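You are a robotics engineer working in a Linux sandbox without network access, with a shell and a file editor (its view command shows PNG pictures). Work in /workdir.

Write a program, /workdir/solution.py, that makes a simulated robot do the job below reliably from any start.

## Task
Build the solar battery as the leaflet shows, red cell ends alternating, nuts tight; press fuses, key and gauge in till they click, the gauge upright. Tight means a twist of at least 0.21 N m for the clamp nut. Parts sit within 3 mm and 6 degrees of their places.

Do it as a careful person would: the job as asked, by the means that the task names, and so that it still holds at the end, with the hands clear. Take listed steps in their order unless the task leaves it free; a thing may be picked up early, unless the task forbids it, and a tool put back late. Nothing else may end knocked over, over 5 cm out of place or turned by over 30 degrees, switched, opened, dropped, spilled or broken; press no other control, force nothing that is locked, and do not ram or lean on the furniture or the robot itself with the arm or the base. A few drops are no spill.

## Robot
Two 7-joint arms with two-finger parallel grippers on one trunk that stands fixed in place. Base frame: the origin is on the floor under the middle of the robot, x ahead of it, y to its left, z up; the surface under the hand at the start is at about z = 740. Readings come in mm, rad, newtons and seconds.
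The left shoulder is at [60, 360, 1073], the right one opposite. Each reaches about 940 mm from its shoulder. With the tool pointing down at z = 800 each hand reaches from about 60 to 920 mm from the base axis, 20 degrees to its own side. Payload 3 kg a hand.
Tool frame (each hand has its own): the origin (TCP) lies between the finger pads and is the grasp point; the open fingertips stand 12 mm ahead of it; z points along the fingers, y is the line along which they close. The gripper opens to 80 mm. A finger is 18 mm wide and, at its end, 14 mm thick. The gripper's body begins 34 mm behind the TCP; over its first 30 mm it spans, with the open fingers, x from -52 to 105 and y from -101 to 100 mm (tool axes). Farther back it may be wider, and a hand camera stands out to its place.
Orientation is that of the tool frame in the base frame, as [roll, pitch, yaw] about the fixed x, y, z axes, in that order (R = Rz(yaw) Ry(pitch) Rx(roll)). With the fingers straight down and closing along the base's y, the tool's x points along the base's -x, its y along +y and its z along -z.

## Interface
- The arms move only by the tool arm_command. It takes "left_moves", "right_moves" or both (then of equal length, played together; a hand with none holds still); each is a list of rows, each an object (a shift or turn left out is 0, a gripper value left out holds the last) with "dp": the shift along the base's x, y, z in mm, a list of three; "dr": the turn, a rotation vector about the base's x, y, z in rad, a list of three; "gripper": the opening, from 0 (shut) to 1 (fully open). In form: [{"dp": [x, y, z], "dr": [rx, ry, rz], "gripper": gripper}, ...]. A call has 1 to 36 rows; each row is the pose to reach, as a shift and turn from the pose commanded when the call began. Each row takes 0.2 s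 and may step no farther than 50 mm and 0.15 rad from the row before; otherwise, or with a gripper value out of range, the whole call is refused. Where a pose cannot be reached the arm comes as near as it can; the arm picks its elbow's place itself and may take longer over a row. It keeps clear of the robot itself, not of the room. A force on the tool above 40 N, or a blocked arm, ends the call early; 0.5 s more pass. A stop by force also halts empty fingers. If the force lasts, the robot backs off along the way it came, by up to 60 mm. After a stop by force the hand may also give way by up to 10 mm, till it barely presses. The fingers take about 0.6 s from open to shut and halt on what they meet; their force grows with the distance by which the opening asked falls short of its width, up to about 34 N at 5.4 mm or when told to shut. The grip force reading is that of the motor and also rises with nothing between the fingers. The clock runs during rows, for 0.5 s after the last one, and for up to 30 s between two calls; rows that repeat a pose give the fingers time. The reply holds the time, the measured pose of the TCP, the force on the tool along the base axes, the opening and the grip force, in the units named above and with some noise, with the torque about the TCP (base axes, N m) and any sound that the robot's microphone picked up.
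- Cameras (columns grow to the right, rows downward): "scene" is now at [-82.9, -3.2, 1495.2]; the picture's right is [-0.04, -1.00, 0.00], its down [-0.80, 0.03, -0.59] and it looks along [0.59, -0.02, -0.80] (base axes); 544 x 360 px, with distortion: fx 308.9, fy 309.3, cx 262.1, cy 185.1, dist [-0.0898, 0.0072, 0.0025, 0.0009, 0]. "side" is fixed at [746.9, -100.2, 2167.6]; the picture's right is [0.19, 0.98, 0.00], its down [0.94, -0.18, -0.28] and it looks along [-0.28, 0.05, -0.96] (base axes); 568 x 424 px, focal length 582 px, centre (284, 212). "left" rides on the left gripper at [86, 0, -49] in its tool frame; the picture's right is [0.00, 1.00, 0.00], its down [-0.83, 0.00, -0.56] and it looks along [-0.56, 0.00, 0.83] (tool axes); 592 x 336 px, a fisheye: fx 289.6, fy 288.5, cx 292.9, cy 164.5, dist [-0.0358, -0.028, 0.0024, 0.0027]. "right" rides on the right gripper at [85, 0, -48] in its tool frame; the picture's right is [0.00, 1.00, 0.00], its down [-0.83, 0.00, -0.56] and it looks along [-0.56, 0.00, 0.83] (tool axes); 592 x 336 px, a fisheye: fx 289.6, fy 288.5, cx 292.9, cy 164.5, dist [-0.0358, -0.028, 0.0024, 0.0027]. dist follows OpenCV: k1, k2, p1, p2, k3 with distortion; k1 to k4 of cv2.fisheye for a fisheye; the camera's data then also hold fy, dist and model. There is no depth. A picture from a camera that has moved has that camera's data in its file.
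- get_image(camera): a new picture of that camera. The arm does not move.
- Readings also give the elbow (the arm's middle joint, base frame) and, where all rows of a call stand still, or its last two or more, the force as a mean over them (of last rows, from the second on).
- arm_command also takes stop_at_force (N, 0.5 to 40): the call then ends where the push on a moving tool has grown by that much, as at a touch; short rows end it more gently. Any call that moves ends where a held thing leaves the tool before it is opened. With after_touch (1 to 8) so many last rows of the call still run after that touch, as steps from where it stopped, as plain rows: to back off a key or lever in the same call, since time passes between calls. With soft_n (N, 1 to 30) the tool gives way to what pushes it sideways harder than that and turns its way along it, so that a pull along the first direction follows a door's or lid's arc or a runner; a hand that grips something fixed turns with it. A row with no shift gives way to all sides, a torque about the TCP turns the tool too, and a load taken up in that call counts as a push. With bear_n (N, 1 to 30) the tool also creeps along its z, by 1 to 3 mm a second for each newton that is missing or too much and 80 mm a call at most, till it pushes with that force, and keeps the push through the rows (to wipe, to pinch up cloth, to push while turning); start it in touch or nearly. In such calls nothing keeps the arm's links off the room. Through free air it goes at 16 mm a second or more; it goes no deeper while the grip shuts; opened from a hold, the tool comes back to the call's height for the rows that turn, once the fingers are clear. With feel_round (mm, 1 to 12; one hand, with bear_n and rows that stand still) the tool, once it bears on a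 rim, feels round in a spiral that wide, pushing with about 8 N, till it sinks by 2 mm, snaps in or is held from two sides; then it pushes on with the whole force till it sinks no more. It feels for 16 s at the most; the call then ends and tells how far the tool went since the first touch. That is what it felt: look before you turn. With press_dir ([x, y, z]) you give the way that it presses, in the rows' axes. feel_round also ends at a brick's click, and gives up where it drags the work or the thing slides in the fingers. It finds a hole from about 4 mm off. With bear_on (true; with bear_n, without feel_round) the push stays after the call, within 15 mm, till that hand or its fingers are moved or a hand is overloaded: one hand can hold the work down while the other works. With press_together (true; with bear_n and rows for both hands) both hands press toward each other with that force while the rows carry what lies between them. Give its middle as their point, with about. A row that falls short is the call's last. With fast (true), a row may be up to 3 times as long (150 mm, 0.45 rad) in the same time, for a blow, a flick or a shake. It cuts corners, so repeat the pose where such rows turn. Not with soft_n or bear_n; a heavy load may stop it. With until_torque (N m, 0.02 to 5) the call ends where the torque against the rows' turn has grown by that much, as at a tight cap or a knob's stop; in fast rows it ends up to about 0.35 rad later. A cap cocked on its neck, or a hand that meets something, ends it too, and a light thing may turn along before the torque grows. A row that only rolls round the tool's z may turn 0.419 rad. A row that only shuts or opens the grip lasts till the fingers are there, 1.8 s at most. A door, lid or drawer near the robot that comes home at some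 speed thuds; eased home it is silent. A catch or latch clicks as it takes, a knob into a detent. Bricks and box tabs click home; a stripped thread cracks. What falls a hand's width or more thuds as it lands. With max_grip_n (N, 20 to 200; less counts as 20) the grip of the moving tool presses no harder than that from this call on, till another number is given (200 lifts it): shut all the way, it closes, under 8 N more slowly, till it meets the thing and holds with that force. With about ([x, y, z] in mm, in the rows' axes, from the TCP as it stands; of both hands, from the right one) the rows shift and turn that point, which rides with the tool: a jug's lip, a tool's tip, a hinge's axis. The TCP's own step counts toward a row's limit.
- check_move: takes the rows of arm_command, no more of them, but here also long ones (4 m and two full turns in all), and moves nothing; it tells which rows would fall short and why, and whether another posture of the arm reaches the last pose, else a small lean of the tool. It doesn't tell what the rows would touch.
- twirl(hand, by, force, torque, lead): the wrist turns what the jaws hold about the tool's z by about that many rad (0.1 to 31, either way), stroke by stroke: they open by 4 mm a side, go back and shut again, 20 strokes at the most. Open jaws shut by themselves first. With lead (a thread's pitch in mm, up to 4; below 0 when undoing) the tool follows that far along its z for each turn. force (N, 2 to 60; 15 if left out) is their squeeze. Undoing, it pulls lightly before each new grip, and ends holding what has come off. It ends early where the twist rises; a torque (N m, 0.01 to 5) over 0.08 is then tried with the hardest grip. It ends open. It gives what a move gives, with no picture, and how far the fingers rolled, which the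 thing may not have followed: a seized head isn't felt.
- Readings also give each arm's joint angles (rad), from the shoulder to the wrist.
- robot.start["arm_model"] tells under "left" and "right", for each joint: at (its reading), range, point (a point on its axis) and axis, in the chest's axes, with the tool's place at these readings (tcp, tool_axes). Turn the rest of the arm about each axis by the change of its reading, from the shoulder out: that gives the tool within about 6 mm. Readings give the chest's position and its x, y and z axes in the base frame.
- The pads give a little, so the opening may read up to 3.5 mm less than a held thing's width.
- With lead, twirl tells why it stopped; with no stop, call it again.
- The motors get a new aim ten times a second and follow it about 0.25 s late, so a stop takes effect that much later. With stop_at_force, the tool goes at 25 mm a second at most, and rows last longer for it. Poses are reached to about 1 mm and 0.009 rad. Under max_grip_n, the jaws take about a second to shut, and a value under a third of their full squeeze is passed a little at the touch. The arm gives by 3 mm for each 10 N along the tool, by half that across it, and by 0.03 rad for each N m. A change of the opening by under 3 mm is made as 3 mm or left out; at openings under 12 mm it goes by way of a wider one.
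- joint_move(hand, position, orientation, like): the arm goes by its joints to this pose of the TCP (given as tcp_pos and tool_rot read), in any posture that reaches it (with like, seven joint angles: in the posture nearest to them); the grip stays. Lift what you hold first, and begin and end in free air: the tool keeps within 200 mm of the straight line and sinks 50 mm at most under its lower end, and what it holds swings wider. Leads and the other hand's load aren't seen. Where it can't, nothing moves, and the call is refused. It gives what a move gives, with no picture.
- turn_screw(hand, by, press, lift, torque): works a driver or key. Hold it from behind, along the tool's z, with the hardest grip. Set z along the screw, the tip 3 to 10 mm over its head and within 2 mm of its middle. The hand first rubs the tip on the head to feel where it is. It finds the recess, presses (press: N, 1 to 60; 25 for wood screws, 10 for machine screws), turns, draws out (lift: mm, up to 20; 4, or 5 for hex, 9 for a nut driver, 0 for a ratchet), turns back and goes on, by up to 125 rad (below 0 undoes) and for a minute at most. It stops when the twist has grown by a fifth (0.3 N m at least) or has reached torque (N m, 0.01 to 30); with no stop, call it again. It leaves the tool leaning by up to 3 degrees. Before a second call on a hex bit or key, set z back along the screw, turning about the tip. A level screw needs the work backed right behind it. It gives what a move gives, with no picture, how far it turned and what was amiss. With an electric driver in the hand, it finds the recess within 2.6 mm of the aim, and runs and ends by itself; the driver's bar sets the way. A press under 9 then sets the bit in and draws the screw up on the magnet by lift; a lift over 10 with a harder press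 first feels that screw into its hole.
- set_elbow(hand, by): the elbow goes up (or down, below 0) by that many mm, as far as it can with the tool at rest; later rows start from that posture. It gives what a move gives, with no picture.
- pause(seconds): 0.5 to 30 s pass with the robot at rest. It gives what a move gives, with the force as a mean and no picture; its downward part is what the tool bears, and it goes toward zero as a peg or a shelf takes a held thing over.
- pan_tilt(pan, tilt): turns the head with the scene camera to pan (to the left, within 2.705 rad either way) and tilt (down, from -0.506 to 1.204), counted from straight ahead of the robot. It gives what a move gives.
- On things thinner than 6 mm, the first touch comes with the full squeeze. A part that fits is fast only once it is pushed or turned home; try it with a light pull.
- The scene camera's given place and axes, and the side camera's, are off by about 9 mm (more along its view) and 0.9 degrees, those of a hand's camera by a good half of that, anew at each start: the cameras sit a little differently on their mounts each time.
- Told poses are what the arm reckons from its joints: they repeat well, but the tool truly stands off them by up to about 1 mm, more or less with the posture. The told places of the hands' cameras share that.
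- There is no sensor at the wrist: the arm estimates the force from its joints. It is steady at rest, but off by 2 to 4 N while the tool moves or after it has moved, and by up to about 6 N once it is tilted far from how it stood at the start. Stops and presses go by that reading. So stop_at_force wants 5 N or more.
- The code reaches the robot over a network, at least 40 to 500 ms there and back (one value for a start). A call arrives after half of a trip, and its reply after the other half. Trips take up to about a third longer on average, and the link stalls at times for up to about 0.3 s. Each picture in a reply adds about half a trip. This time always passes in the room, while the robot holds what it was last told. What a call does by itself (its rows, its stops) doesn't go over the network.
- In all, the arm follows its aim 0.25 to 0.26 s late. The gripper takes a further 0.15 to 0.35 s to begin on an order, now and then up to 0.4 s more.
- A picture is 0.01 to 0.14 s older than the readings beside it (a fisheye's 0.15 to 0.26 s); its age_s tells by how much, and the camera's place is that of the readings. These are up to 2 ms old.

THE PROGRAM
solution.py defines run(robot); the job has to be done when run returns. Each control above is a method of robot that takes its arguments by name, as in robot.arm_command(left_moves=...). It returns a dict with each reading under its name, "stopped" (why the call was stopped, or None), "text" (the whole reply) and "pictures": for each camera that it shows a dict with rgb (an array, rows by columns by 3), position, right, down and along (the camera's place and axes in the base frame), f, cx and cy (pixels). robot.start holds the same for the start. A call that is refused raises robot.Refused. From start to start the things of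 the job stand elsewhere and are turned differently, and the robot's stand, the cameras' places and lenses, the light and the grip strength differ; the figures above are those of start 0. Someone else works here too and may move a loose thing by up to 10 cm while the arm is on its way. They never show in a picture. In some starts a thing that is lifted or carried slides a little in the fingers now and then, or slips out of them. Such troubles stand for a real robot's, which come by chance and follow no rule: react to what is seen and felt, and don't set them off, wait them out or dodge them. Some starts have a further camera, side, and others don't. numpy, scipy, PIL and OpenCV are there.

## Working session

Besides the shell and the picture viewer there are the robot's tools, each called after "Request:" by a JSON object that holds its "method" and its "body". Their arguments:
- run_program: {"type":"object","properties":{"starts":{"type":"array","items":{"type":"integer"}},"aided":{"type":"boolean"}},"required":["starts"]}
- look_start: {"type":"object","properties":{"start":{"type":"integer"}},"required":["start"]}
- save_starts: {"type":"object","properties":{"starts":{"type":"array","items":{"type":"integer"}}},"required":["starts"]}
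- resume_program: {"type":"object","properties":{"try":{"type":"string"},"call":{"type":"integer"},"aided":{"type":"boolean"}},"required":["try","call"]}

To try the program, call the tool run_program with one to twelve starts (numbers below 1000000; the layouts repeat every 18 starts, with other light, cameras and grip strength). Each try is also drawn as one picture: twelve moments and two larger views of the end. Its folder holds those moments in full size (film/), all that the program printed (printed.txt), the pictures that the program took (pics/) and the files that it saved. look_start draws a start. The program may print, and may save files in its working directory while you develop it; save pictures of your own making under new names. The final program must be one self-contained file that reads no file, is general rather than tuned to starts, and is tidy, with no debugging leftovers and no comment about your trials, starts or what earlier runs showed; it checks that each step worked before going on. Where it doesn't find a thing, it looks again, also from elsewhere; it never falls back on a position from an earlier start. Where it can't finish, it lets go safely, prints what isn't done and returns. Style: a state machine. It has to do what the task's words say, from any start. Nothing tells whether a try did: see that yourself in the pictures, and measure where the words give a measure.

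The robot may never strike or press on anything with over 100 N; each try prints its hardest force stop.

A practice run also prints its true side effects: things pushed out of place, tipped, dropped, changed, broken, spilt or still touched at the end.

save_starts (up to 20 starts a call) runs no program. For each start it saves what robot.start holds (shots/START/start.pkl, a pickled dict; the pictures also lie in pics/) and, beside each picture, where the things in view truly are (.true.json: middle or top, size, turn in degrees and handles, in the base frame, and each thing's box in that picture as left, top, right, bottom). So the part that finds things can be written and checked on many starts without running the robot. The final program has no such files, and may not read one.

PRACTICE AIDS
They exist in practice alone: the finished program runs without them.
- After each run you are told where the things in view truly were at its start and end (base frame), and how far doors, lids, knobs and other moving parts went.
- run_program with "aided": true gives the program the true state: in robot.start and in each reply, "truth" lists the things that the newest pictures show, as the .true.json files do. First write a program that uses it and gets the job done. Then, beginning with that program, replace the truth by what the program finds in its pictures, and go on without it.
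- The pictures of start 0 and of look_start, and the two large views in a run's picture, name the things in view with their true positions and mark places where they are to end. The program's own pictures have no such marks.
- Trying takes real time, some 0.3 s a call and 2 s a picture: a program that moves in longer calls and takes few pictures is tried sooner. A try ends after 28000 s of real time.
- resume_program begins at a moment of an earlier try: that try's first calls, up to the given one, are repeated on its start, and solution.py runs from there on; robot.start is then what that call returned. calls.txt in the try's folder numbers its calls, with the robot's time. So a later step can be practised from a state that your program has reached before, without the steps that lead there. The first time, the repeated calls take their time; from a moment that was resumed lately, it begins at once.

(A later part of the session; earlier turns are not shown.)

View /workdir/tmp/a.png

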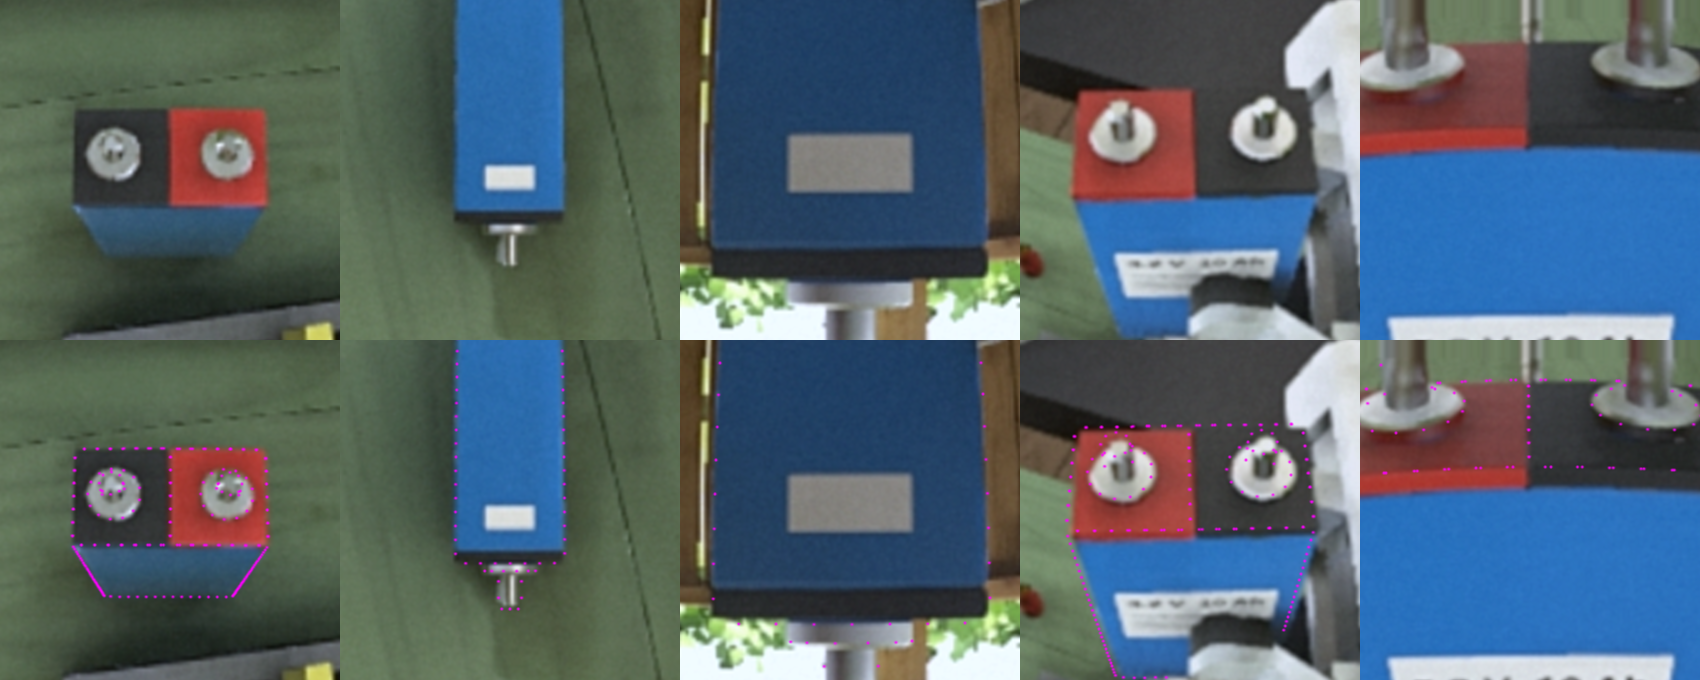

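```bash
cd /workdir && wc -l src/*.py && cat src/a_geometry.py src/b_models.py
```

```text
   105 src/a_geometry.py
   325 src/b_models.py
    58 src/c_hand.py
   403 src/d_vision.py
   164 src/e_arm.py
    68 src/f_room.py
   252 src/g_finder.py
   136 src/h_motion.py
   267 src/i_plan.py
   441 src/j_job.py
  2219 total
"""Builds the solar battery of the leaflet with two arms and their hand cameras.

Every thing is known by a model of boxes and cylinders. Colour finds a thing, its edges give its pose, and the same
models keep the hands clear. A state machine takes the parts in the leaflet's order and checks each one.
Lengths are in mm, angles in rad; a pose is a 4 x 4 matrix in the robot's base frame.
"""
import itertools
import math
from collections import Counter
from contextlib import suppress
from dataclasses import dataclass, field, replace
from functools import cache, cached_property

import cv2
import numpy as np
from scipy import ndimage
from scipy.optimize import least_squares
from scipy.spatial import ConvexHull, cKDTree
from scipy.spatial.transform import Rotation

TABLE_Z = 740.0
PI = math.pi
X, Y, Z = np.eye(3)
DOWN = np.diag([-1.0, 1.0, -1.0])


class Trouble(Exception):
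    """A step did not go as planned; the state machine looks again and tries anew."""


# ---------------------------------------------------------------- geometry

def rot(vector):
    return cv2.Rodrigues(np.asarray(vector, float))[0]


def rotvec(matrix):
    return Rotation.from_matrix(matrix[:3, :3]).as_rotvec()


def pose(place=(0, 0, 0), axes=None):
    T = np.eye(4)
    T[:3, 3] = place
    if axes is not None:
        T[:3, :3] = axes
    return T


def inv(T):
    return pose(-T[:3, :3].T @ T[:3, 3], T[:3, :3].T)


def apply(T, points):
    return np.asarray(points, float) @ T[:3, :3].T + T[:3, 3]


def shifted(T, by):
    return pose(T[:3, 3] + by, T[:3, :3])


def turned(T, by, about):
    R = rot(by)
    return pose(about + R @ (T[:3, 3] - about), R @ T[:3, :3])


def length(v):
    return np.sqrt(np.einsum("...i,...i", v, v))


def unit(v):
    v = np.asarray(v, float)
    return v / np.maximum(length(v), 1e-9)[..., None]


def angle(a, b):
    return math.acos(float(np.clip(unit(a) @ unit(b), -1, 1)))


def wrap(a):
    return (a + PI) % (2 * PI) - PI


def swing(a, b):
    """The smallest turn that takes direction a to direction b."""
    return unit(np.cross(a, b)) * angle(a, b)


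def heading(T):
    return math.atan2(T[1, 0], T[0, 0])


def spread(low, high, step):
    """The middles of the pieces, each about a step long, between low and high."""
    n = max(1, round((high - low) / step))
    return low + (np.arange(n) + 0.5) * (high - low) / n


def fenced(low, high, step):
    """Points at most a step apart from low to high, both included."""
    return np.linspace(low, high, max(1, math.ceil((high - low) / step)) + 1)


def lattice(*axes):
    return np.stack(np.meshgrid(*axes, indexing="ij"), -1).reshape(-1, len(axes))


# ---------------------------------------------------------------- shapes

class Box:
    def __init__(self, x, y, z, colour=None):
        self.low, self.high = np.array([x, y, z], float).T
        self.middle, self.half = (self.low + self.high) / 2, (self.high - self.low) / 2
        self.colour = colour

    def distance(self, points):
        d = np.abs(points - self.middle) - self.half
        return length(np.maximum(d, 0)) + np.minimum(d.max(-1), 0)

    def span(self, start, way):
        """Where the lines start + t * way enter and leave."""
        way = np.where(np.abs(way) < 1e-9, 1e-9, way)
        a, b = (self.low - start) / way, (self.high - start) / way
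        return np.minimum(a, b).max(-1), np.maximum(a, b).min(-1)

    def faces(self, step, spacing=spread):
        """Points on the surface, their normals and the area that each stands for."""
        for k, side in itertools.product(range(3), (-1, 1)):
            if self.half[k] == 0 and side < 0:
                continue
            axes = [spacing(lo, hi, step) for lo, hi in zip(self.low, self.high)]
            axes[k] = [self.middle[k] + side * self.half[k]]
            points = lattice(*axes)
            area = 4 * np.prod(np.delete(self.half, k))
            if area > 0:
                yield points, np.tile(np.eye(3)[k] * side, (len(points), 1)), area / len(points)

    def edges(self, step):
        """Points on the edges, their tangents and the normals of the two faces that meet there."""
        flat = self.half[2] == 0
        for k, si, sj in itertools.product(range(3), (-1, 1), (-1, 1)):
            i, j = [n for n in range(3) if n != k]
            if self.half[k] < 1.5 or (flat and sj < 0):
                continue
            along = spread(self.low[k] + 0.7, self.high[k] - 0.7, step)
            points = np.tile(self.middle, (len(along), 1))
            points[:, k] = along
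            points[:, i] += si * self.half[i]
            points[:, j] += sj * self.half[j]
            e = np.eye(3)
            yield [points] + [np.tile(v, (len(along), 1)) for v in (e[k], Z if flat else e[i] * si, e[j] * sj)]


class Cylinder:
    """Its axis is along z."""

    def __init__(self, diameter, z, colour=None, at=(0, 0)):
        self.radius, self.colour = diameter / 2, colour
        self.low = np.array([at[0] - self.radius, at[1] - self.radius, z[0]], float)
        self.high = np.array([at[0] + self.radius, at[1] + self.radius, z[1]], float)
        self.middle, self.half = (self.low + self.high) / 2, (self.high - self.low) / 2

    def distance(self, points):
        q = points - self.middle
        d = np.stack([length(q[..., :2]) - self.radius, np.abs(q[..., 2]) - self.half[2]], -1)
        return length(np.maximum(d, 0)) + np.minimum(d.max(-1), 0)

    def span(self, start, way):
        q = start - self.middle
        a = np.maximum(np.sum(way[..., :2] ** 2, -1), 1e-9)
        b = np.sum(q[..., :2] * way[..., :2], -1)
        square = b * b - a * (np.sum(q[..., :2] ** 2, -1) - self.radius ** 2)
        root = np.sqrt(np.maximum(square, 0))
        rise = np.where(np.abs(way[..., 2]) < 1e-9, 1e-9, way[..., 2])
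        lo, hi = (-self.half[2] - q[..., 2]) / rise, (self.half[2] - q[..., 2]) / rise
        enter = np.maximum((-b - root) / a, np.minimum(lo, hi))
        leave = np.minimum((-b + root) / a, np.maximum(lo, hi))
        return enter, np.where(square > 0, leave, -np.inf)

    def ring(self, radius, step):
        a = np.arange(n := max(8, round(2 * PI * radius / step))) * 2 * PI / n
        return np.stack([np.cos(a), np.sin(a), 0 * a], -1)

    def faces(self, step, spacing=spread):
        if self.half[2] > 0:
            out, rise = self.ring(self.radius, step), spacing(-self.half[2], self.half[2], step)
            points = (self.middle + out * self.radius + rise[:, None, None] * Z).reshape(-1, 3)
            yield points, np.tile(out, (len(rise), 1)), 4 * PI * self.radius * self.half[2] / len(points)
        disc = lattice(*[spread(-self.radius, self.radius, min(step, self.radius))] * 2, [0])
        disc = disc[length(disc) < self.radius]
        for side in (1, -1) if self.half[2] > 0 else (1,):
            normals = np.tile(Z * side, (len(disc), 1))
            yield self.middle + disc + normals * self.half[2], normals, PI * self.radius ** 2 / len(disc)

    def edges(self, step):
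        out = self.ring(self.radius, step)
        for side in (1, -1) if self.half[2] > 0 else (1,):
            cap = np.tile(Z * side, (len(out), 1))
            points = self.middle + out * self.radius + cap * self.half[2]
            yield [points, np.cross(Z, out), out if self.half[2] > 0 else cap, cap]

    def outline(self, eye, step):
        """The two lines along which the mantle is seen edge-on from the eye."""
        toward = (eye - self.middle) * [1, 1, 0]
        rise = spread(0.7 - self.half[2], self.half[2] - 0.7, step)
        if self.half[2] < 1.5 or length(toward) < 1.2 * self.radius:
            return
        for side in (-1, 1):
            out = rot(Z * side * math.acos(self.radius / length(toward))) @ unit(toward)
            yield self.middle + out * self.radius + rise[:, None] * Z, np.tile(Z, (len(rise), 1)), out


def box(sx, sy, z, colour=None, at=(0, 0)):
    return Box((at[0] - sx / 2, at[0] + sx / 2), (at[1] - sy / 2, at[1] + sy / 2), z, colour)


def patch(sx, sy, z, colour, at=(0, 0)):
    return box(sx, sy, (z, z), colour, at)


def spot(diameter, z, colour, at=(0, 0)):
    return Cylinder(diameter, (z, z), colour, at)


@dataclass(eq=False)
class Grip:
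    """A way to hold a part: the tool's pose in the part's frame, and the width between the pads.

    hanging is the part's turn when the fingers come straight down on it. A rough grip may turn the part as it shuts.
    """
    T: np.ndarray
    width: float
    cost: float
    hanging: np.ndarray
    rough: bool = False

    @property
    def approach(self):
        return -self.hanging[2]


def grips(tips, closing, approach, width, leans=(), cost=0.0, turns=2):
    """The fingers come along approach till their tips reach a point, at each of the turns about that line and
    leaning either way about the line along which they close."""
    found = []
    for k, lean in itertools.product(range(turns), (0, *leans, *-np.array(leans))):
        y = rot(approach * 2 * PI * k / turns) @ closing
        z = rot(y * lean) @ approach
        pad = np.array(tips) - approach * (9 * math.cos(lean) + 8.5 * abs(math.sin(lean)))
        found.append(Grip(pose(pad - 3 * z, np.array([np.cross(y, z), y, z]).T), width, cost + 6 * abs(lean),
                          DOWN @ [np.cross(y, approach), y, approach]))
    return found


def flank_grips(depth, z, closing, width, leans, cost=0.0):
    """The fingers come from either side at a height, till their tips are that deep past the part's axis."""
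    across = np.cross(closing, Z)
    return [grip for way in (across, -across) for grip in grips(way * depth + Z * z, closing, way, width, leans, cost)]


class Shape:
    """A rigid thing, upright as in the leaflet, with its origin under its middle.

    marks are flat patches and holes on faces that look up. rests are the turns in which it can lie, the usual one
    first. folds is the number of turns about z that leave it alike, 0 for a round thing.
    """

    def __init__(self, name, solids, marks=(), step=2.5, folds=1, rests=((0, 0, 0),), grips=()):
        self.name, self.solids, self.marks, self.step = name, solids, marks, step
        self.folds, self.rests, self.grips = folds, [rot(r) for r in rests], grips
        self.low, self.high = np.min([s.low for s in solids], 0), np.max([s.high for s in solids], 0)
        self.middle, self.radius = (self.low + self.high) / 2, length(self.high - self.low) / 2
        self.colour = max(solids, key=lambda s: np.prod(s.half)).colour
        self.wires = [(s.colour, np.vstack([p for p, _, _ in s.faces(12, fenced)])) for s in (*solids, *marks)]
        self.hull = np.vstack([p for s in solids for p, _, _ in s.faces(max(4, step), fenced)])
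        self.hull = self.hull[self.distance(self.hull) > -0.1]

        edges = [np.vstack(c) for c in zip(*(e for s in (*solids, *marks) for e in s.edges(step)))]
        bare = self.distance(edges[0] + 0.3 * (edges[2] + edges[3])) > 0.1
        self.edge, self.tangent, self.face_a, self.face_b = (c[bare] for c in edges)

        skin = []
        for solid in (*solids, *marks):
            for points, normals, area in solid.faces(1.2 * step):
                keep = self.distance(points + 0.3 * normals) > 0.1
                for mark in marks[marks.index(solid) + 1:] if solid in marks else marks:
                    keep &= mark.distance(points) > 0.05
                if solid.colour and keep.any():
                    n = keep.sum()
                    skin.append((points[keep], normals[keep], np.full(n, area), np.full(n, COLOURS.index(solid.colour))))
        self.skin, self.normal, self.area, self.paint = (np.concatenate(c) for c in zip(*skin))

    def distance(self, points):
        return np.min([s.distance(points) for s in self.solids], 0)

    def hides(self, points, eye):
        """Which points (in the shape's frame) it hides from the eye."""
        way, hidden = eye - points, np.zeros(len(points), bool)
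        for solid in self.solids:
            enter, leave = solid.span(points, way)
            hidden |= (leave > np.maximum(enter, 0)) & (enter < 1)
        return hidden

    def contours(self, eye):
        """The points on edges and outlines that the eye sees, and their tangents, in the shape's frame."""
        look = unit(eye - self.edge)
        a, b = np.sum(look * self.face_a, 1), np.sum(look * self.face_b, 1)
        facing = np.maximum(a, b) > 0.12
        points, tangents = [self.edge[facing]], [self.tangent[facing]]
        lifted = [(self.edge + 0.3 * (self.face_a + self.face_b))[facing]]
        for solid in self.solids:
            if isinstance(solid, Cylinder):
                for line, along, out in solid.outline(eye, self.step):
                    points.append(line)
                    tangents.append(along)
                    lifted.append(line + 0.3 * out)
        seen = ~self.hides(np.vstack(lifted), eye)
        return np.vstack(points)[seen], np.vstack(tangents)[seen]


# ---------------------------------------------------------------- the things of the job

COLOURS = ["table", "red", "orange", "yellow", "lime", "blue", "wood", "black", "grey", "white", "brass", "metal"]

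DECK, FLOOR, SHOULDER, ROD_TOP = 32.0, 8.0, 135.0, 162.0
SOCKET_X = -80.0
FUSE_Y = {"red": 98.0, "blue": 52.0, "yellow": 6.0}
KEY_Y, GAUGE_Y = -46.0, -100.0
POCKET_Y, SLOT_Y, ROD_Y = (66.0, 22.0, -22.0, -66.0), (44.0, 0.0, -44.0), (110.0, -110.0)
POST_X, WASHER_TOP, PITCH = 15.0, 107.0, 1.25
RACK_FLOOR, RACK_Y = 5.0, (45.0, 0.0, -45.0)

CASE = Shape("case", [
    Box((-113, -37), (-125, 125), (5, DECK), "grey"), Box((-37, 37), (-125, 125), (5, 40), "grey"),
    Box((-116, 40), (-128, 128), (0, 5)),
    *[Cylinder(14, (40, SHOULDER), at=(0, y)) for y in ROD_Y],
    *[Cylinder(8, (SHOULDER, ROD_TOP), at=(0, y)) for y in ROD_Y]], [
    *[patch(53.6, 28.6, 40, "black", (0, y)) for y in POCKET_Y],
    *[patch(59.4, 9.4, 40, "black", (0, y)) for y in SLOT_Y],
    *[patch(4, 23, DECK, "black", (SOCKET_X, y)) for y in FUSE_Y.values()],
    *[patch(13, 40, DECK, colour, (SOCKET_X - 23, y)) for colour, y in FUSE_Y.items()],
    spot(12.8, DECK, "black", (SOCKET_X, KEY_Y)), spot(30.8, DECK, "black", (SOCKET_X, GAUGE_Y))], step=5)
BLOCK = Shape("wooden block", [box(50, 200, (0, 22), "wood")], step=5, folds=2)
RACK = Shape("rack", [box(80, 140, (0, 20), "wood")], step=5, folds=2)
FULL_RACK = Shape(
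    "full rack", [*RACK.solids, *[box(58, 8, (20, RACK_FLOOR + 75), "lime", (0, y)) for y in RACK_Y]], step=5, folds=2)
LEAFLET = Shape("leaflet", [box(300, 420, (0, 4), "metal")], step=10, rests=[(0, -PI / 3, 0)])

LEANS = (0.15, 0.3, 0.45)
UPRIGHT, UPSIDE_DOWN, ON_X, ON_Y = np.array([(0, 0, 0), (PI, 0, 0), (0, PI / 2, 0), (PI / 2, 0, 0)])
FUSES = {colour: Shape(
    colour + " fuse", [box(8.8, 28.8, (12.5, 34), colour), *[box(1, 8.2, (0, 12.5), "metal", (0, y)) for y in (-7, 7)]],
    step=2, folds=2, rests=[ON_X, UPRIGHT, UPSIDE_DOWN, ON_Y],
    grips=[*grips((0, 0, 18), X, -Z, 9, LEANS), *grips((0, 0, 23), Y, -Z, 29, LEANS, 6), *grips((0, 0, 28), X, Z, 9, LEANS),
           *[grip for z, cost in ((12, 1.5), (15, 0.7), (18, 0), (24, 0.5)) for grip in flank_grips(3, z, Y, 29, LEANS, cost)]])
    for colour in FUSE_Y}
KEY = Shape(
    "key", [box(8.6, 32.8, (20, 37.5), "red"), Cylinder(22, (15.5, 19), "red"), Cylinder(12, (0, 15.5), "red")],
    step=2, folds=2, rests=[(0, 1.89, 0), UPRIGHT, UPSIDE_DOWN, ON_Y],
    grips=[*grips((0, 0, 22.5), X, -Z, 9, LEANS), *grips((0, 0, 14), X, Z, 12, LEANS), *flank_grips(6, 3.5, X, 12, LEANS, 3),
           *[grip for z, depth, cost in ((21, 7.5, 1), (24, 6.5, 0.5), (27, 5.5, 0), (24, 4, 2))
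             for grip in flank_grips(depth, z, Y, 34, (0.15, 0.32, 0.5), cost)]])
GAUGE = Shape(
    "gauge", [Cylinder(37.8, (14.3, 25), "black"), Cylinder(27.6, (0, 14.3), "black"), Cylinder(32.2, (25, 26.5), "white")],
    folds=0, rests=[UPRIGHT, UPSIDE_DOWN, ON_X],
    grips=[*grips((0, 0, 16.5), Y, -Z, 38, LEANS[:2], turns=16), *grips((0, 0, 11), Y, Z, 28, LEANS[:2], turns=4),
           *flank_grips(9, 2.5, Y, 28, LEANS), *flank_grips(9, 24, Y, 38, LEANS)])
INSULATOR = Shape(
    "insulating plate", [box(58, 8, (0, 75), "lime")], step=4, folds=2, rests=[UPRIGHT, ON_Y, ON_X],
    grips=[*grips((0, 0, 56), X, -Z, 58, LEANS),
           *[grip for x in (0, -18, 18) for grip in grips((x, 0, 56), Y, -Z, 8, LEANS, 1 + abs(x) / 9)],
           *flank_grips(2.5, 37, X, 58, LEANS), *flank_grips(-6, 37, Y, 8, LEANS)])
CELL = Shape(
    "cell", [box(52, 27, (0, 105), "blue"),
             *[Cylinder(14, (105, WASHER_TOP), "metal", (x, 0)) for x in (-POST_X, POST_X)],
             *[Cylinder(6, (WASHER_TOP, 117), "metal", (x, 0)) for x in (-POST_X, POST_X)]],
    [patch(26, 27, 105, "red", (-13, 0)), patch(26, 27, 105, "black", (13, 0))], step=3.5,
    rests=[UPRIGHT, ON_Y, -ON_Y, ON_X, -ON_X],
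    grips=[*grips((0, 0, 84), X, -Z, 52, LEANS),
           *[grip for x in (0, -12, 12) for grip in grips((x, 0, 86), Y, -Z, 27, LEANS, 1 + abs(x) / 3)],
           *flank_grips(9, 52, X, 52, LEANS), *flank_grips(3, 52, Y, 27, LEANS)])
LINK = Shape(
    "link", [box(14.8, 17.8, (3, 18.5), "orange"), box(14.6, 61.5, (0, 3), "orange")],
    [spot(8.2, 3, None, (0, y)) for y in (-22, 22)], step=2, folds=2, rests=[UPRIGHT, ON_X, UPSIDE_DOWN],
    grips=[*grips((0, 0, 5), X, -Z, 15, LEANS), *grips((0, 0, 5), Y, -Z, 18, LEANS, 3), *grips((0, 0, 7), Y, Z, 61.5, LEANS),
           *flank_grips(6, 1.5, Y, 61.5, LEANS), *flank_grips(6, 13, Y, 18, LEANS[:2])])
TERMINALS = {colour: Shape(
    colour + " terminal", [Cylinder(17.4, (0, 20), colour), Cylinder(12, (20, 36.5), colour), Cylinder(8, (36.5, 42), "brass")],
    step=2, folds=0, rests=[UPRIGHT, ON_X],
    grips=[*grips((0, 0, 23), Y, -Z, 12, LEANS[:2], turns=12), *flank_grips(7.5, 8, Y, 18, LEANS)])
    for colour in ("red", "black")}
PRESSURE_PLATE = Shape(
    "pressure plate", [box(54, 248, (0, 12), "white")],
    [*[spot(9.6, 12, None, (0, y)) for y in ROD_Y], *[spot(15, 12, None, (-POST_X, y)) for y in (66, -66)],
     patch(16, 16, 12, "red", (8, 66)), patch(16, 16, 12, "black", (8, -66))], step=4,
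    grips=[grip for y in (0, -12, 12) for grip in grips((0, y, 1.5), X, -Z, 54, LEANS[:2], abs(y) / 3)])
NUT = Shape(
    "nut", [Cylinder(29.8, (5.5, 17), "black"), Cylinder(17.5, (0, 5.5))], [spot(8.3, 17, "black")],
    step=2, folds=0, rests=[UPRIGHT, UPSIDE_DOWN, ON_X],
    grips=[*grips((0, 0, 5), Y, -Z, 30, turns=12), *grips((0, 0, 15), Y, Z, 30, LEANS[:2], turns=4),
           *flank_grips(6, 10.5, Y, 30, LEANS), *flank_grips(6, 7, Y, 30, LEANS, 1)])


@dataclass(eq=False)
class Thing:
    shape: Shape
    T: np.ndarray
    fitted: bool = False
    quality: float = 0.0

    @property
    def middle(self):
        return apply(self.T, self.shape.middle)

    @property
    def upright(self):
        return self.T[2, 2] > 0.9

    @property
    def upside_down(self):
        return self.T[2, 2] < -0.8

    def hides(self, points, eye):
        way = eye - points
        t = np.clip(np.sum((self.middle - points) * way, 1) / np.sum(way * way, 1), 0, 1)
        near = length(points + t[:, None] * way - self.middle) < self.shape.radius
        if near.any():
            back = inv(self.T)
            near[near] = self.shape.hides(apply(back, points[near]), apply(back, eye))
        return near
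```

```bash
cd /workdir && cat src/d_vision.py
```

```text
# ---------------------------------------------------------------- pictures

def ramp(value, zero, one):
    return np.clip((value - zero) / (one - zero), 0, 1)


def band(value, a, b, c, d):
    return ramp(value, a, b) * ramp(value, d, c)


class Lens:
    """What is learnt about one camera: how it truly sits on its mount, and how it shows the table's green."""

    def __init__(self):
        self.mount = np.zeros(6)
        self.greens = []

    def balance(self, rgb):
        hue, saturation, value = cv2.split(cv2.cvtColor(rgb, cv2.COLOR_RGB2HSV))
        table = (hue > 38) & (hue < 80) & (saturation > 35) & (value > 30) & (value < 215)
        if table.mean() > 0.08 or not self.greens:
            self.greens.append(np.median(rgb[table], 0) if table.any() else np.array([92.0, 110.0, 84.0]))
        cast = np.median([g / g[1] for g in self.greens], 0)
        return np.array([0.835, 1.0, 0.765]) / cast * 110 / np.median([g[1] for g in self.greens])


class View:
    """A picture and the camera that took it. hands are the (pose, opening) of the hands that may hide things."""

    def __init__(self, picture, lens, hands=()):
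        self.lens = lens
        self.image = (picture["rgb"] * lens.balance(picture["rgb"])).astype(np.float32)
        u, _, vt = np.linalg.svd(np.array([picture["right"], picture["down"], picture["along"]], float).T)
        self.told = pose(picture["position"], u @ vt)
        self.focal = np.array([picture["f"], picture.get("fy", picture["f"])], float)
        self.centre = np.array([picture["cx"], picture["cy"]], float)
        self.dist = np.array(picture.get("dist", np.zeros(5)), float)
        self.fisheye = picture.get("model") == "fisheye"
        self.hulls = []
        for T, opening in hands:
            own = length(apply(T, CAMERA_PLACE) - self.eye) < 30
            if own or length(T[:3, 3] - self.eye) < 400 or not self.fisheye:
                self.hulls += [(hull.placed(T, opening), hull) for hull in ([*FINGERS, PALM] if own else HAND)]

    @property
    def T(self):
        return self.told @ pose(self.lens.mount[:3], rot(self.lens.mount[3:]))

    @property
    def eye(self):
        return apply(self.told, self.lens.mount[:3])

    def project(self, points):
        """Pixels of the points; those outside the lens's field fall far outside the picture."""
        q = apply(inv(self.T), points)
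        k, radius = self.dist, length(q[..., :2])
        off_axis = np.arctan2(radius, q[..., 2])
        if self.fisheye:
            t2 = off_axis ** 2
            bent = off_axis * (1 + t2 * (k[0] + t2 * (k[1] + t2 * (k[2] + t2 * k[3]))))
            m = q[..., :2] * (bent / np.maximum(radius, 1e-9))[..., None]
        else:
            x, y = (q[..., i] / np.maximum(q[..., 2], 1) for i in (0, 1))
            r2 = x * x + y * y
            g = 1 + r2 * (k[0] + r2 * (k[1] + r2 * k[4]))
            m = np.stack([x * g + 2 * k[2] * x * y + k[3] * (r2 + 2 * x * x),
                          y * g + k[2] * (r2 + 2 * y * y) + 2 * k[3] * x * y], -1)
        return np.where((off_axis < 0.98)[..., None], m * self.focal + self.centre, -1000.0)

    def slopes(self, points):
        """The points' pixels, and how these change per mm along each base axis."""
        pixels = self.project(points + np.vstack([np.zeros(3), 0.01 * np.eye(3)])[:, None])
        return pixels[0], np.moveaxis(pixels[1:] - pixels[0], 0, -1) / 0.01

    def inside(self, pixels, border=3):
        rows, columns = self.image.shape[:2]
        return np.all((pixels > border) & (pixels < [columns - 1 - border, rows - 1 - border]), -1)

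    def sees(self, points, things=(), margin=1.5):
        """Which points are in the picture and hidden neither by a hand nor by one of the things."""
        seen, eye = self.inside(self.project(points)), self.eye
        if not seen.any():
            return seen
        middle = points[seen].mean(0)
        extent, way = length(points[seen] - middle).max() + margin, middle - eye

        def in_the_way(centre, radius):
            t = min(max((centre - eye) @ way / (way @ way), 0), 1)
            return math.dist(centre, eye + t * way) < radius + extent * min(1, 1.3 * t + 0.2)

        for T, hull in self.hulls:
            if in_the_way(apply(T, hull.middle), hull.radius):
                seen[seen] = ~hull.hides(apply(inv(T), points[seen]), apply(inv(T), eye), margin)
        for thing in things:
            if in_the_way(thing.middle, thing.shape.radius):
                seen[seen] = ~thing.hides(points[seen], eye)
        return seen

    def covered(self, things, colours=None):
        """The pixels that the hands and the things take up; if colours are given, only their pieces in those."""
        mask = np.zeros(self.image.shape[:2], np.uint8)
        clouds = [apply(thing.T, wire) for thing in things for colour, wire in thing.shape.wires
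                  if colours is None or colour in colours]
        clouds += [apply(T, hull.skin) for T, hull in self.hulls if hull is not PALM]
        for cloud in clouds:
            pixels = self.project(cloud)
            pixels = np.rint(pixels[pixels[:, 0] > -1000]).astype(np.int32)
            if len(pixels) > 2:
                cv2.fillConvexPoly(mask, cv2.convexHull(pixels), 1)
        return cv2.dilate(mask, np.ones((5, 5), np.uint8)) > 0

    @cached_property
    def colours(self):
        """For each pixel, how well it fits each of COLOURS, from 0 to 255."""
        rgb = cv2.GaussianBlur(self.image, (0, 0), 0.7)
        hue = (cv2.cvtColor(rgb, cv2.COLOR_RGB2HSV)[..., 0] + 60) % 360 - 60
        value = rgb.max(-1)
        depth = (value - rgb.min(-1)) / (value + 10)
        green = (rgb[..., 1] - (rgb[..., 0] + rgb[..., 2]) / 2) / (value + 50)
        plain = ramp(depth * (value + 10) / (value + 25), 0.27, 0.19) * ramp(green, 0.085, 0.055)
        fits = {"table": band(hue, 68, 82, 165, 185) * ramp(green, 0.045, 0.08),
                "red": band(hue, -35, -22, 9, 15) * ramp(depth, 0.22, 0.36),
                "orange": band(hue, 9, 15, 36, 44) * ramp(depth, 0.4, 0.54),
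                "yellow": band(hue, 32, 39, 54, 60) * ramp(depth, 0.38, 0.52),
                "lime": band(hue, 47, 54, 72, 82) * ramp(depth, 0.3, 0.42),
                "blue": band(hue, 180, 195, 240, 255) * ramp(depth, 0.26, 0.4),
                "wood": band(hue, 8, 15, 38, 48) * band(depth, 0.18, 0.28, 0.58, 0.7),
                "black": np.maximum(plain * ramp(value, 95, 70), ramp(value, 58, 40) * ramp(depth, 0.45, 0.35)),
                "grey": plain * band(value, 25, 45, 150, 185),
                "white": plain * ramp(value, 95, 135),
                "brass": band(hue, 12, 22, 65, 80) * ramp(depth, 0.15, 0.3),
                "metal": plain * ramp(value, 45, 75)}
        return (255 * np.stack([fits[colour] for colour in COLOURS])).astype(np.uint8)

    @cached_property
    def ridges(self):
        """For each pixel, the edges near it: a complex number whose angle is twice that of their normal."""
        rgb = cv2.GaussianBlur(self.image, (0, 0), 0.7)
        rise = cv2.Sobel(rgb, -1, 1, 0, scale=0.125) + 1j * cv2.Sobel(rgb, -1, 0, 1, scale=0.125)
        doubled = np.sum(rise ** 2, -1) / (25 + 0.25 * rgb.mean(-1)) ** 2
        doubled *= ramp(np.sqrt(np.abs(doubled)), 0.05, 0.3) / (np.abs(doubled) + 1e-9)
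        return ndimage.gaussian_filter(doubled, 1.0).astype(np.complex64)

    def index(self, pixels):
        rows, columns = self.image.shape[:2]
        return tuple(np.clip(pixels[..., k] + 0.5, 0, size - 1).astype(int) for k, size in ((1, rows), (0, columns)))

    def likeness(self, pixels, paints):
        """How well the pixels fit the colours of these numbers, from 0 to 1."""
        return self.colours[(paints, *self.index(pixels))] / 255.0

    def sample(self, pixels):
        flat = pixels.reshape(len(pixels), -1, 2).astype(np.float32)
        colours = cv2.remap(self.image, flat, None, cv2.INTER_CUBIC, borderMode=cv2.BORDER_REPLICATE)
        return colours.reshape(*pixels.shape[:-1], 3)


# ---------------------------------------------------------------- poses from edges

@dataclass
class Edges:
    """A model's edge points in one view: how far off the picture's edges lie, in pixels across each edge."""
    points: np.ndarray
    slope: np.ndarray
    offset: np.ndarray
    trust: np.ndarray


def edge_points(view, shape, T, others):
    """The shape's edge points that the view should show, with their pixels, slopes and directions in the picture."""
    local, tangents = shape.contours(apply(inv(T), view.eye))
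    points = apply(T, local)
    seen = view.sees(points + 0.5 * unit(view.eye - points), others)
    points, tangents = points[seen], tangents[seen] @ T[:3, :3].T
    pixels, slopes = view.slopes(points)
    along, scale = np.einsum("nij,nj->ni", slopes, tangents), np.abs(slopes).max((1, 2), initial=0)
    keep = (length(along) > 0.25 * scale) & (scale < 20)
    return points[keep], pixels[keep], slopes[keep], unit(along[keep])


def ridge_match(shape, T, views, others, shifts, most=300):
    """For each shift of the pose, how well the shape's edges lie near like edges of the pictures."""
    total, count = np.zeros(len(shifts)), 1
    for view in views:
        points, pixels, slopes, along = edge_points(view, shape, T, others)
        k = thinned(np.arange(len(points)), most)
        near = view.ridges[view.index(pixels[k] + moved(slopes[k], shifts))]
        total, count = total - (near @ (along[k] @ [1, -1j]) ** 2).real, count + len(k)
    return total / count


def moved(slopes, shifts):
    """How far each of the shifts takes each point in the picture."""
    return (shifts @ slopes.reshape(-1, 3).T).reshape(len(shifts), -1, 2)


def thinned(items, most):
    if len(items) <= most:
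        return items
    return items[np.unique((np.arange(most) * 0.61803 % 1 * len(items)).astype(int))]


def snapped(shape, T, views, others, shifts, turns):
    """The best by its edges among the pose's shifts and turns about the vertical."""
    poses = [turned(T, Z * turn, apply(T, shape.middle)) for turn in turns]
    scores = np.array([ridge_match(shape, P, views, others, shifts) for P in poses])
    turn, shift = np.unravel_index(scores.argmax(), scores.shape)
    return shifted(poses[turn], shifts[shift])


def find_edges(view, shape, T, others, reach):
    """Looks up to reach pixels to both sides of each edge point that the view should show."""
    points, pixels, slopes, along = edge_points(view, shape, T, others)
    if len(points) < 3:
        return Edges(np.zeros((0, 3)), np.zeros((0, 3)), np.zeros(0), np.zeros(0))
    across = along[:, ::-1] * [1, -1]
    steps = np.arange(-round(2 * reach) - 3, round(2 * reach) + 4) / 2
    grid = (pixels[:, None, None] + steps[:, None, None] * across[:, None, None]
            + np.array([-1.0, 0.0, 1.0])[:, None] * along[:, None, None])
    profile = ndimage.gaussian_filter1d(view.sample(grid).mean(2), 0.8, axis=1, mode="nearest")
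    change = length(profile[:, 2:] - profile[:, :-2])
    before, here, after, steps = change[:, :-2], change[:, 1:-1], change[:, 2:], steps[2:-2]
    contrast = here / (25 + 0.25 * profile[:, 2:-2].mean(-1))
    merit = np.sqrt(contrast) * np.exp(-0.5 * (steps / (0.8 * reach)) ** 2) * ((here >= before) & (here > after))
    pick = np.arange(len(points)), merit.argmax(1)
    bend = np.minimum(before[pick] - 2 * here[pick] + after[pick], -1e-6)
    offset = steps[pick[1]] + 0.5 * np.clip(0.5 * (before[pick] - after[pick]) / bend, -0.5, 0.5)
    trust = ramp(contrast[pick], 0.06, 0.35) * (merit[pick] > 0)
    return Edges(points, np.einsum("ni,nij->nj", across, slopes), offset, trust)


def weights(edges, reach):
    """Edges that lie far off count less, and so do those down at the table, where shadows pass for edges."""
    clear = 0.05 + ramp(edges.points[:, 2] - TABLE_Z, 1.5, 4)
    return edges.trust * clear / (1 + (edges.offset / (0.3 * reach)) ** 2) ** 2


@dataclass
class Leeway:
    """How far a pose may be from what was expected: shifts along and turns about some axes."""
    shift: tuple
    turn: tuple
    axes: np.ndarray = field(default_factory=lambda: np.eye(3))

    def stiffness(self):
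        frame = np.kron(np.eye(2), self.axes)
        return frame @ np.diag(1 / np.square([*self.shift, *self.turn])) @ frame.T


STANDING = Leeway((30, 30, 0.15), (0.001, 0.001, 0.5))
LOOSE = Leeway((10, 10, 4), (0.2, 0.2, 0.3))
MOUNT_SPREAD = np.array([8, 8, 15, 0.02, 0.02, 0.02])
UNCALIBRATED = Leeway((30, 30, 10), (0.01, 0.01, 0.5))


def pose_rows(edges, middle):
    return np.hstack([edges.slope, np.cross(edges.points - middle, edges.slope)])


def pose_error(shape, T, expected):
    return np.r_[apply(T, shape.middle) - apply(expected, shape.middle), rotvec(T @ inv(expected))]


def nudged(shape, T, step):
    return shifted(turned(T, step[3:], apply(T, shape.middle)), step[:3])


def fit(shape, expected, views, leeway, others=(), reaches=(5, 4, 3, 2, 2, 1.5, 1.5)):
    """The pose near the expected one at which the shape's edges lie best on those in the views."""
    T, stiffness = expected, leeway.stiffness()
    for reach in reaches:
        normal, pull = stiffness.copy(), -stiffness @ pose_error(shape, T, expected)
        for view in views:
            edges = find_edges(view, shape, T, others, reach)
            rows = pose_rows(edges, apply(T, shape.middle))
            weighted = rows.T * weights(edges, reach)
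            normal += weighted @ rows
            pull += weighted @ edges.offset
        T = nudged(shape, T, np.linalg.solve(normal, pull))
    return T


def edge_match(shape, T, views, others=()):
    """The share of the shape's edge points in sight that lie on an edge of the picture, and their number."""
    found = [find_edges(view, shape, T, others, 2) for view in views]
    hits = np.concatenate([e.trust * np.exp(-0.5 * (e.offset / 0.7) ** 2) for e in found])
    return hits.sum() / max(len(hits), 1), len(hits)


def calibrate(lens, views, things, reaches):
    """Fits a camera's mount together with the standing things that its views show."""
    starts, n = [thing.T for thing in things], len(things)
    mount_stiffness = np.diag(1 / MOUNT_SPREAD ** 2)
    for reach in reaches:
        normal, pull = np.zeros((6 * n + 6, 6 * n + 6)), np.zeros(6 * n + 6)
        normal[:6, :6], pull[:6] = mount_stiffness, -mount_stiffness @ lens.mount
        for k, (thing, start) in enumerate(zip(things, starts)):
            own = np.arange(6 * k + 6, 6 * k + 12)
            stiffness = Leeway((30, 30, 0.5), (0.001, 0.001, 0.5)).stiffness()
            normal[np.ix_(own, own)] += stiffness
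            pull[own] -= stiffness @ pose_error(thing.shape, thing.T, start)
            for view in views:
                edges = find_edges(view, thing.shape, thing.T, [t for t in things if t is not thing], reach)
                of_mount = -pose_rows(edges, view.eye) @ np.kron(np.eye(2), view.told[:3, :3])
                rows, used = np.hstack([of_mount, pose_rows(edges, thing.middle)]), np.r_[0:6, own]
                weighted = rows.T * weights(edges, reach)
                normal[np.ix_(used, used)] += weighted @ rows
                pull[used] += weighted @ edges.offset
        step = np.linalg.solve(normal, pull)
        lens.mount = lens.mount + step[:6]
        for k, thing in enumerate(things):
            thing.T = nudged(thing.shape, thing.T, step[6 * k + 6:6 * k + 12])


# ---------------------------------------------------------------- poses from colour

def colour_match(shape, T, views, others=(), shifts=np.zeros((1, 3)), most=260):
    """For each shift of the pose: the pixels that have the shape's colours, and the pixels that it covers."""
    good, covered = np.zeros(len(shifts)), 0.0
    for view in views:
        eye = apply(inv(T), view.eye)
        facing = np.sum(unit(eye - shape.skin) * shape.normal, 1)
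        k = thinned(np.flatnonzero(facing > 0.1), most)
        stride = np.sum(facing > 0.1) / max(len(k), 1)
        k = k[~shape.hides(shape.skin[k] + 0.3 * shape.normal[k], eye)]
        points = apply(T, shape.skin[k] + 0.3 * shape.normal[k])
        seen = view.sees(points, others)
        if seen.any():
            k, points = k[seen], points[seen]
            pixels, slopes = view.slopes(points)
            area = stride * shape.area[k] * facing[k] * (view.focal[0] / length(points - view.eye)) ** 2
            good += view.likeness(pixels + moved(slopes, shifts), shape.paint[k]) @ area
            covered += area.sum()
    return good, covered


def resting(shape, axes, at, level):
    """The pose in which the shape, turned so, lies on a level with its middle over a point."""
    T = pose(axes=axes)
    return shifted(T, [*(at[:2] - apply(T, shape.middle)[:2]), level - apply(T, shape.hull)[:, 2].min()])


def placements(shape, rest, at, level, views, others, radius, turns):
    """The shape in one of its rests at each turn about the vertical, shifted to where its colours fit best."""
    stride = max(radius / 5, 1.5)
    shifts = lattice(*[np.arange(-radius, radius + 0.1, stride)] * 2, [0])
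    found = []
    for turn in turns:
        T = resting(shape, rot(Z * turn) @ rest, at, level)
        good, covered = colour_match(shape, T, views, others, shifts)
        found.append((2 * good.max() - covered, shifted(T, shifts[good.argmax()])))
    return found


def find_case(view):
    """The case's rough pose, from its grey deck and dark pockets amid the table; None if the view doesn't show it."""
    grid = lattice(np.arange(200, 950, 5.0), np.arange(-500, 550, 5.0), [TABLE_Z + 36])
    pixels = view.project(grid)
    maps = {c: (view.likeness(pixels, COLOURS.index(c)) * view.inside(pixels)).reshape(150, -1)
            for c in ("table", "grey", "black")}
    maps["pocket"], maps["around"] = maps["black"] * (1 - maps["grey"] / 2), 1 - np.maximum(maps["grey"], maps["black"])
    around = lattice(*[np.arange(-200, 201, 5.0)] * 2, [0])
    guesses = []
    for turn in np.arange(-0.8, 0.81, 0.08):
        x, y, _ = (around @ rot(Z * turn)).T
        body = (np.abs(x + 38) < 75) & (np.abs(y) < 125)
        pockets = (np.abs(x) < 27) & (np.abs(y) < 80)
        zones = {"grey": body & ~pockets, "pocket": pockets, "around": ~body & (np.abs(x + 45) < 110) & (np.abs(y) < 150)}
        score = np.prod([cv2.filter2D(maps[c], -1, zone.reshape(81, 81) / zone.sum()) for c, zone in zones.items()], 0)
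        guesses.append((score.max(), pose([*grid[score.argmax(), :2], TABLE_Z], rot(Z * turn))))
    T = max(guesses, key=lambda guess: guess[0])[1]
    shifts = lattice(*[np.arange(-24, 25, 3.0)] * 2, np.arange(-18, 19, 6.0))
    T = snapped(CASE, T, [view], (), shifts, np.arange(-0.2, 0.21, 0.025))
    T = fit(CASE, T, [view], UNCALIBRATED, reaches=(3, 3, 2, 2, 2))
    match, count = edge_match(CASE, T, [view])
    return T if match > 0.45 and count > 300 else None


def calibrate_on_case(lens, views):
    """Finds how a hand camera sits on its mount, from views of the case from several sides. Returns its pose."""
    lens.mount = np.zeros(6)
    corners = lattice((-113, 37), (-125, 125), (DECK,))
    sightings = [(view, T) for view in views if (T := find_case(view)) is not None]
    if len(sightings) < 3:
        raise Trouble("the hand's camera doesn't show the case")
    pixels = [view.project(apply(T, corners)) for view, T in sightings]

    def standing(p):
        return pose([p[6], p[7], TABLE_Z], rot(Z * p[8]))

    def misfit(p):
        lens.mount = p[:6]
        off = [view.project(apply(standing(p), corners)) - seen for (view, _), seen in zip(sightings, pixels)]
        return np.r_[np.clip(off, -200, 200).ravel(), p[:6] / MOUNT_SPREAD]

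    first = sightings[0][1]
    best = least_squares(misfit, np.r_[np.zeros(6), first[:2, 3], heading(first)], loss="soft_l1", x_scale="jac").x
    lens.mount, case = best[:6], Thing(CASE, standing(best))
    calibrate(lens, views, [case], (3, 3, 2, 2, 1.5, 1.5, 1.5))
    if edge_match(CASE, case.T, views)[0] < 0.55:
        raise Trouble("the views of the case don't agree")
    return case.T
```

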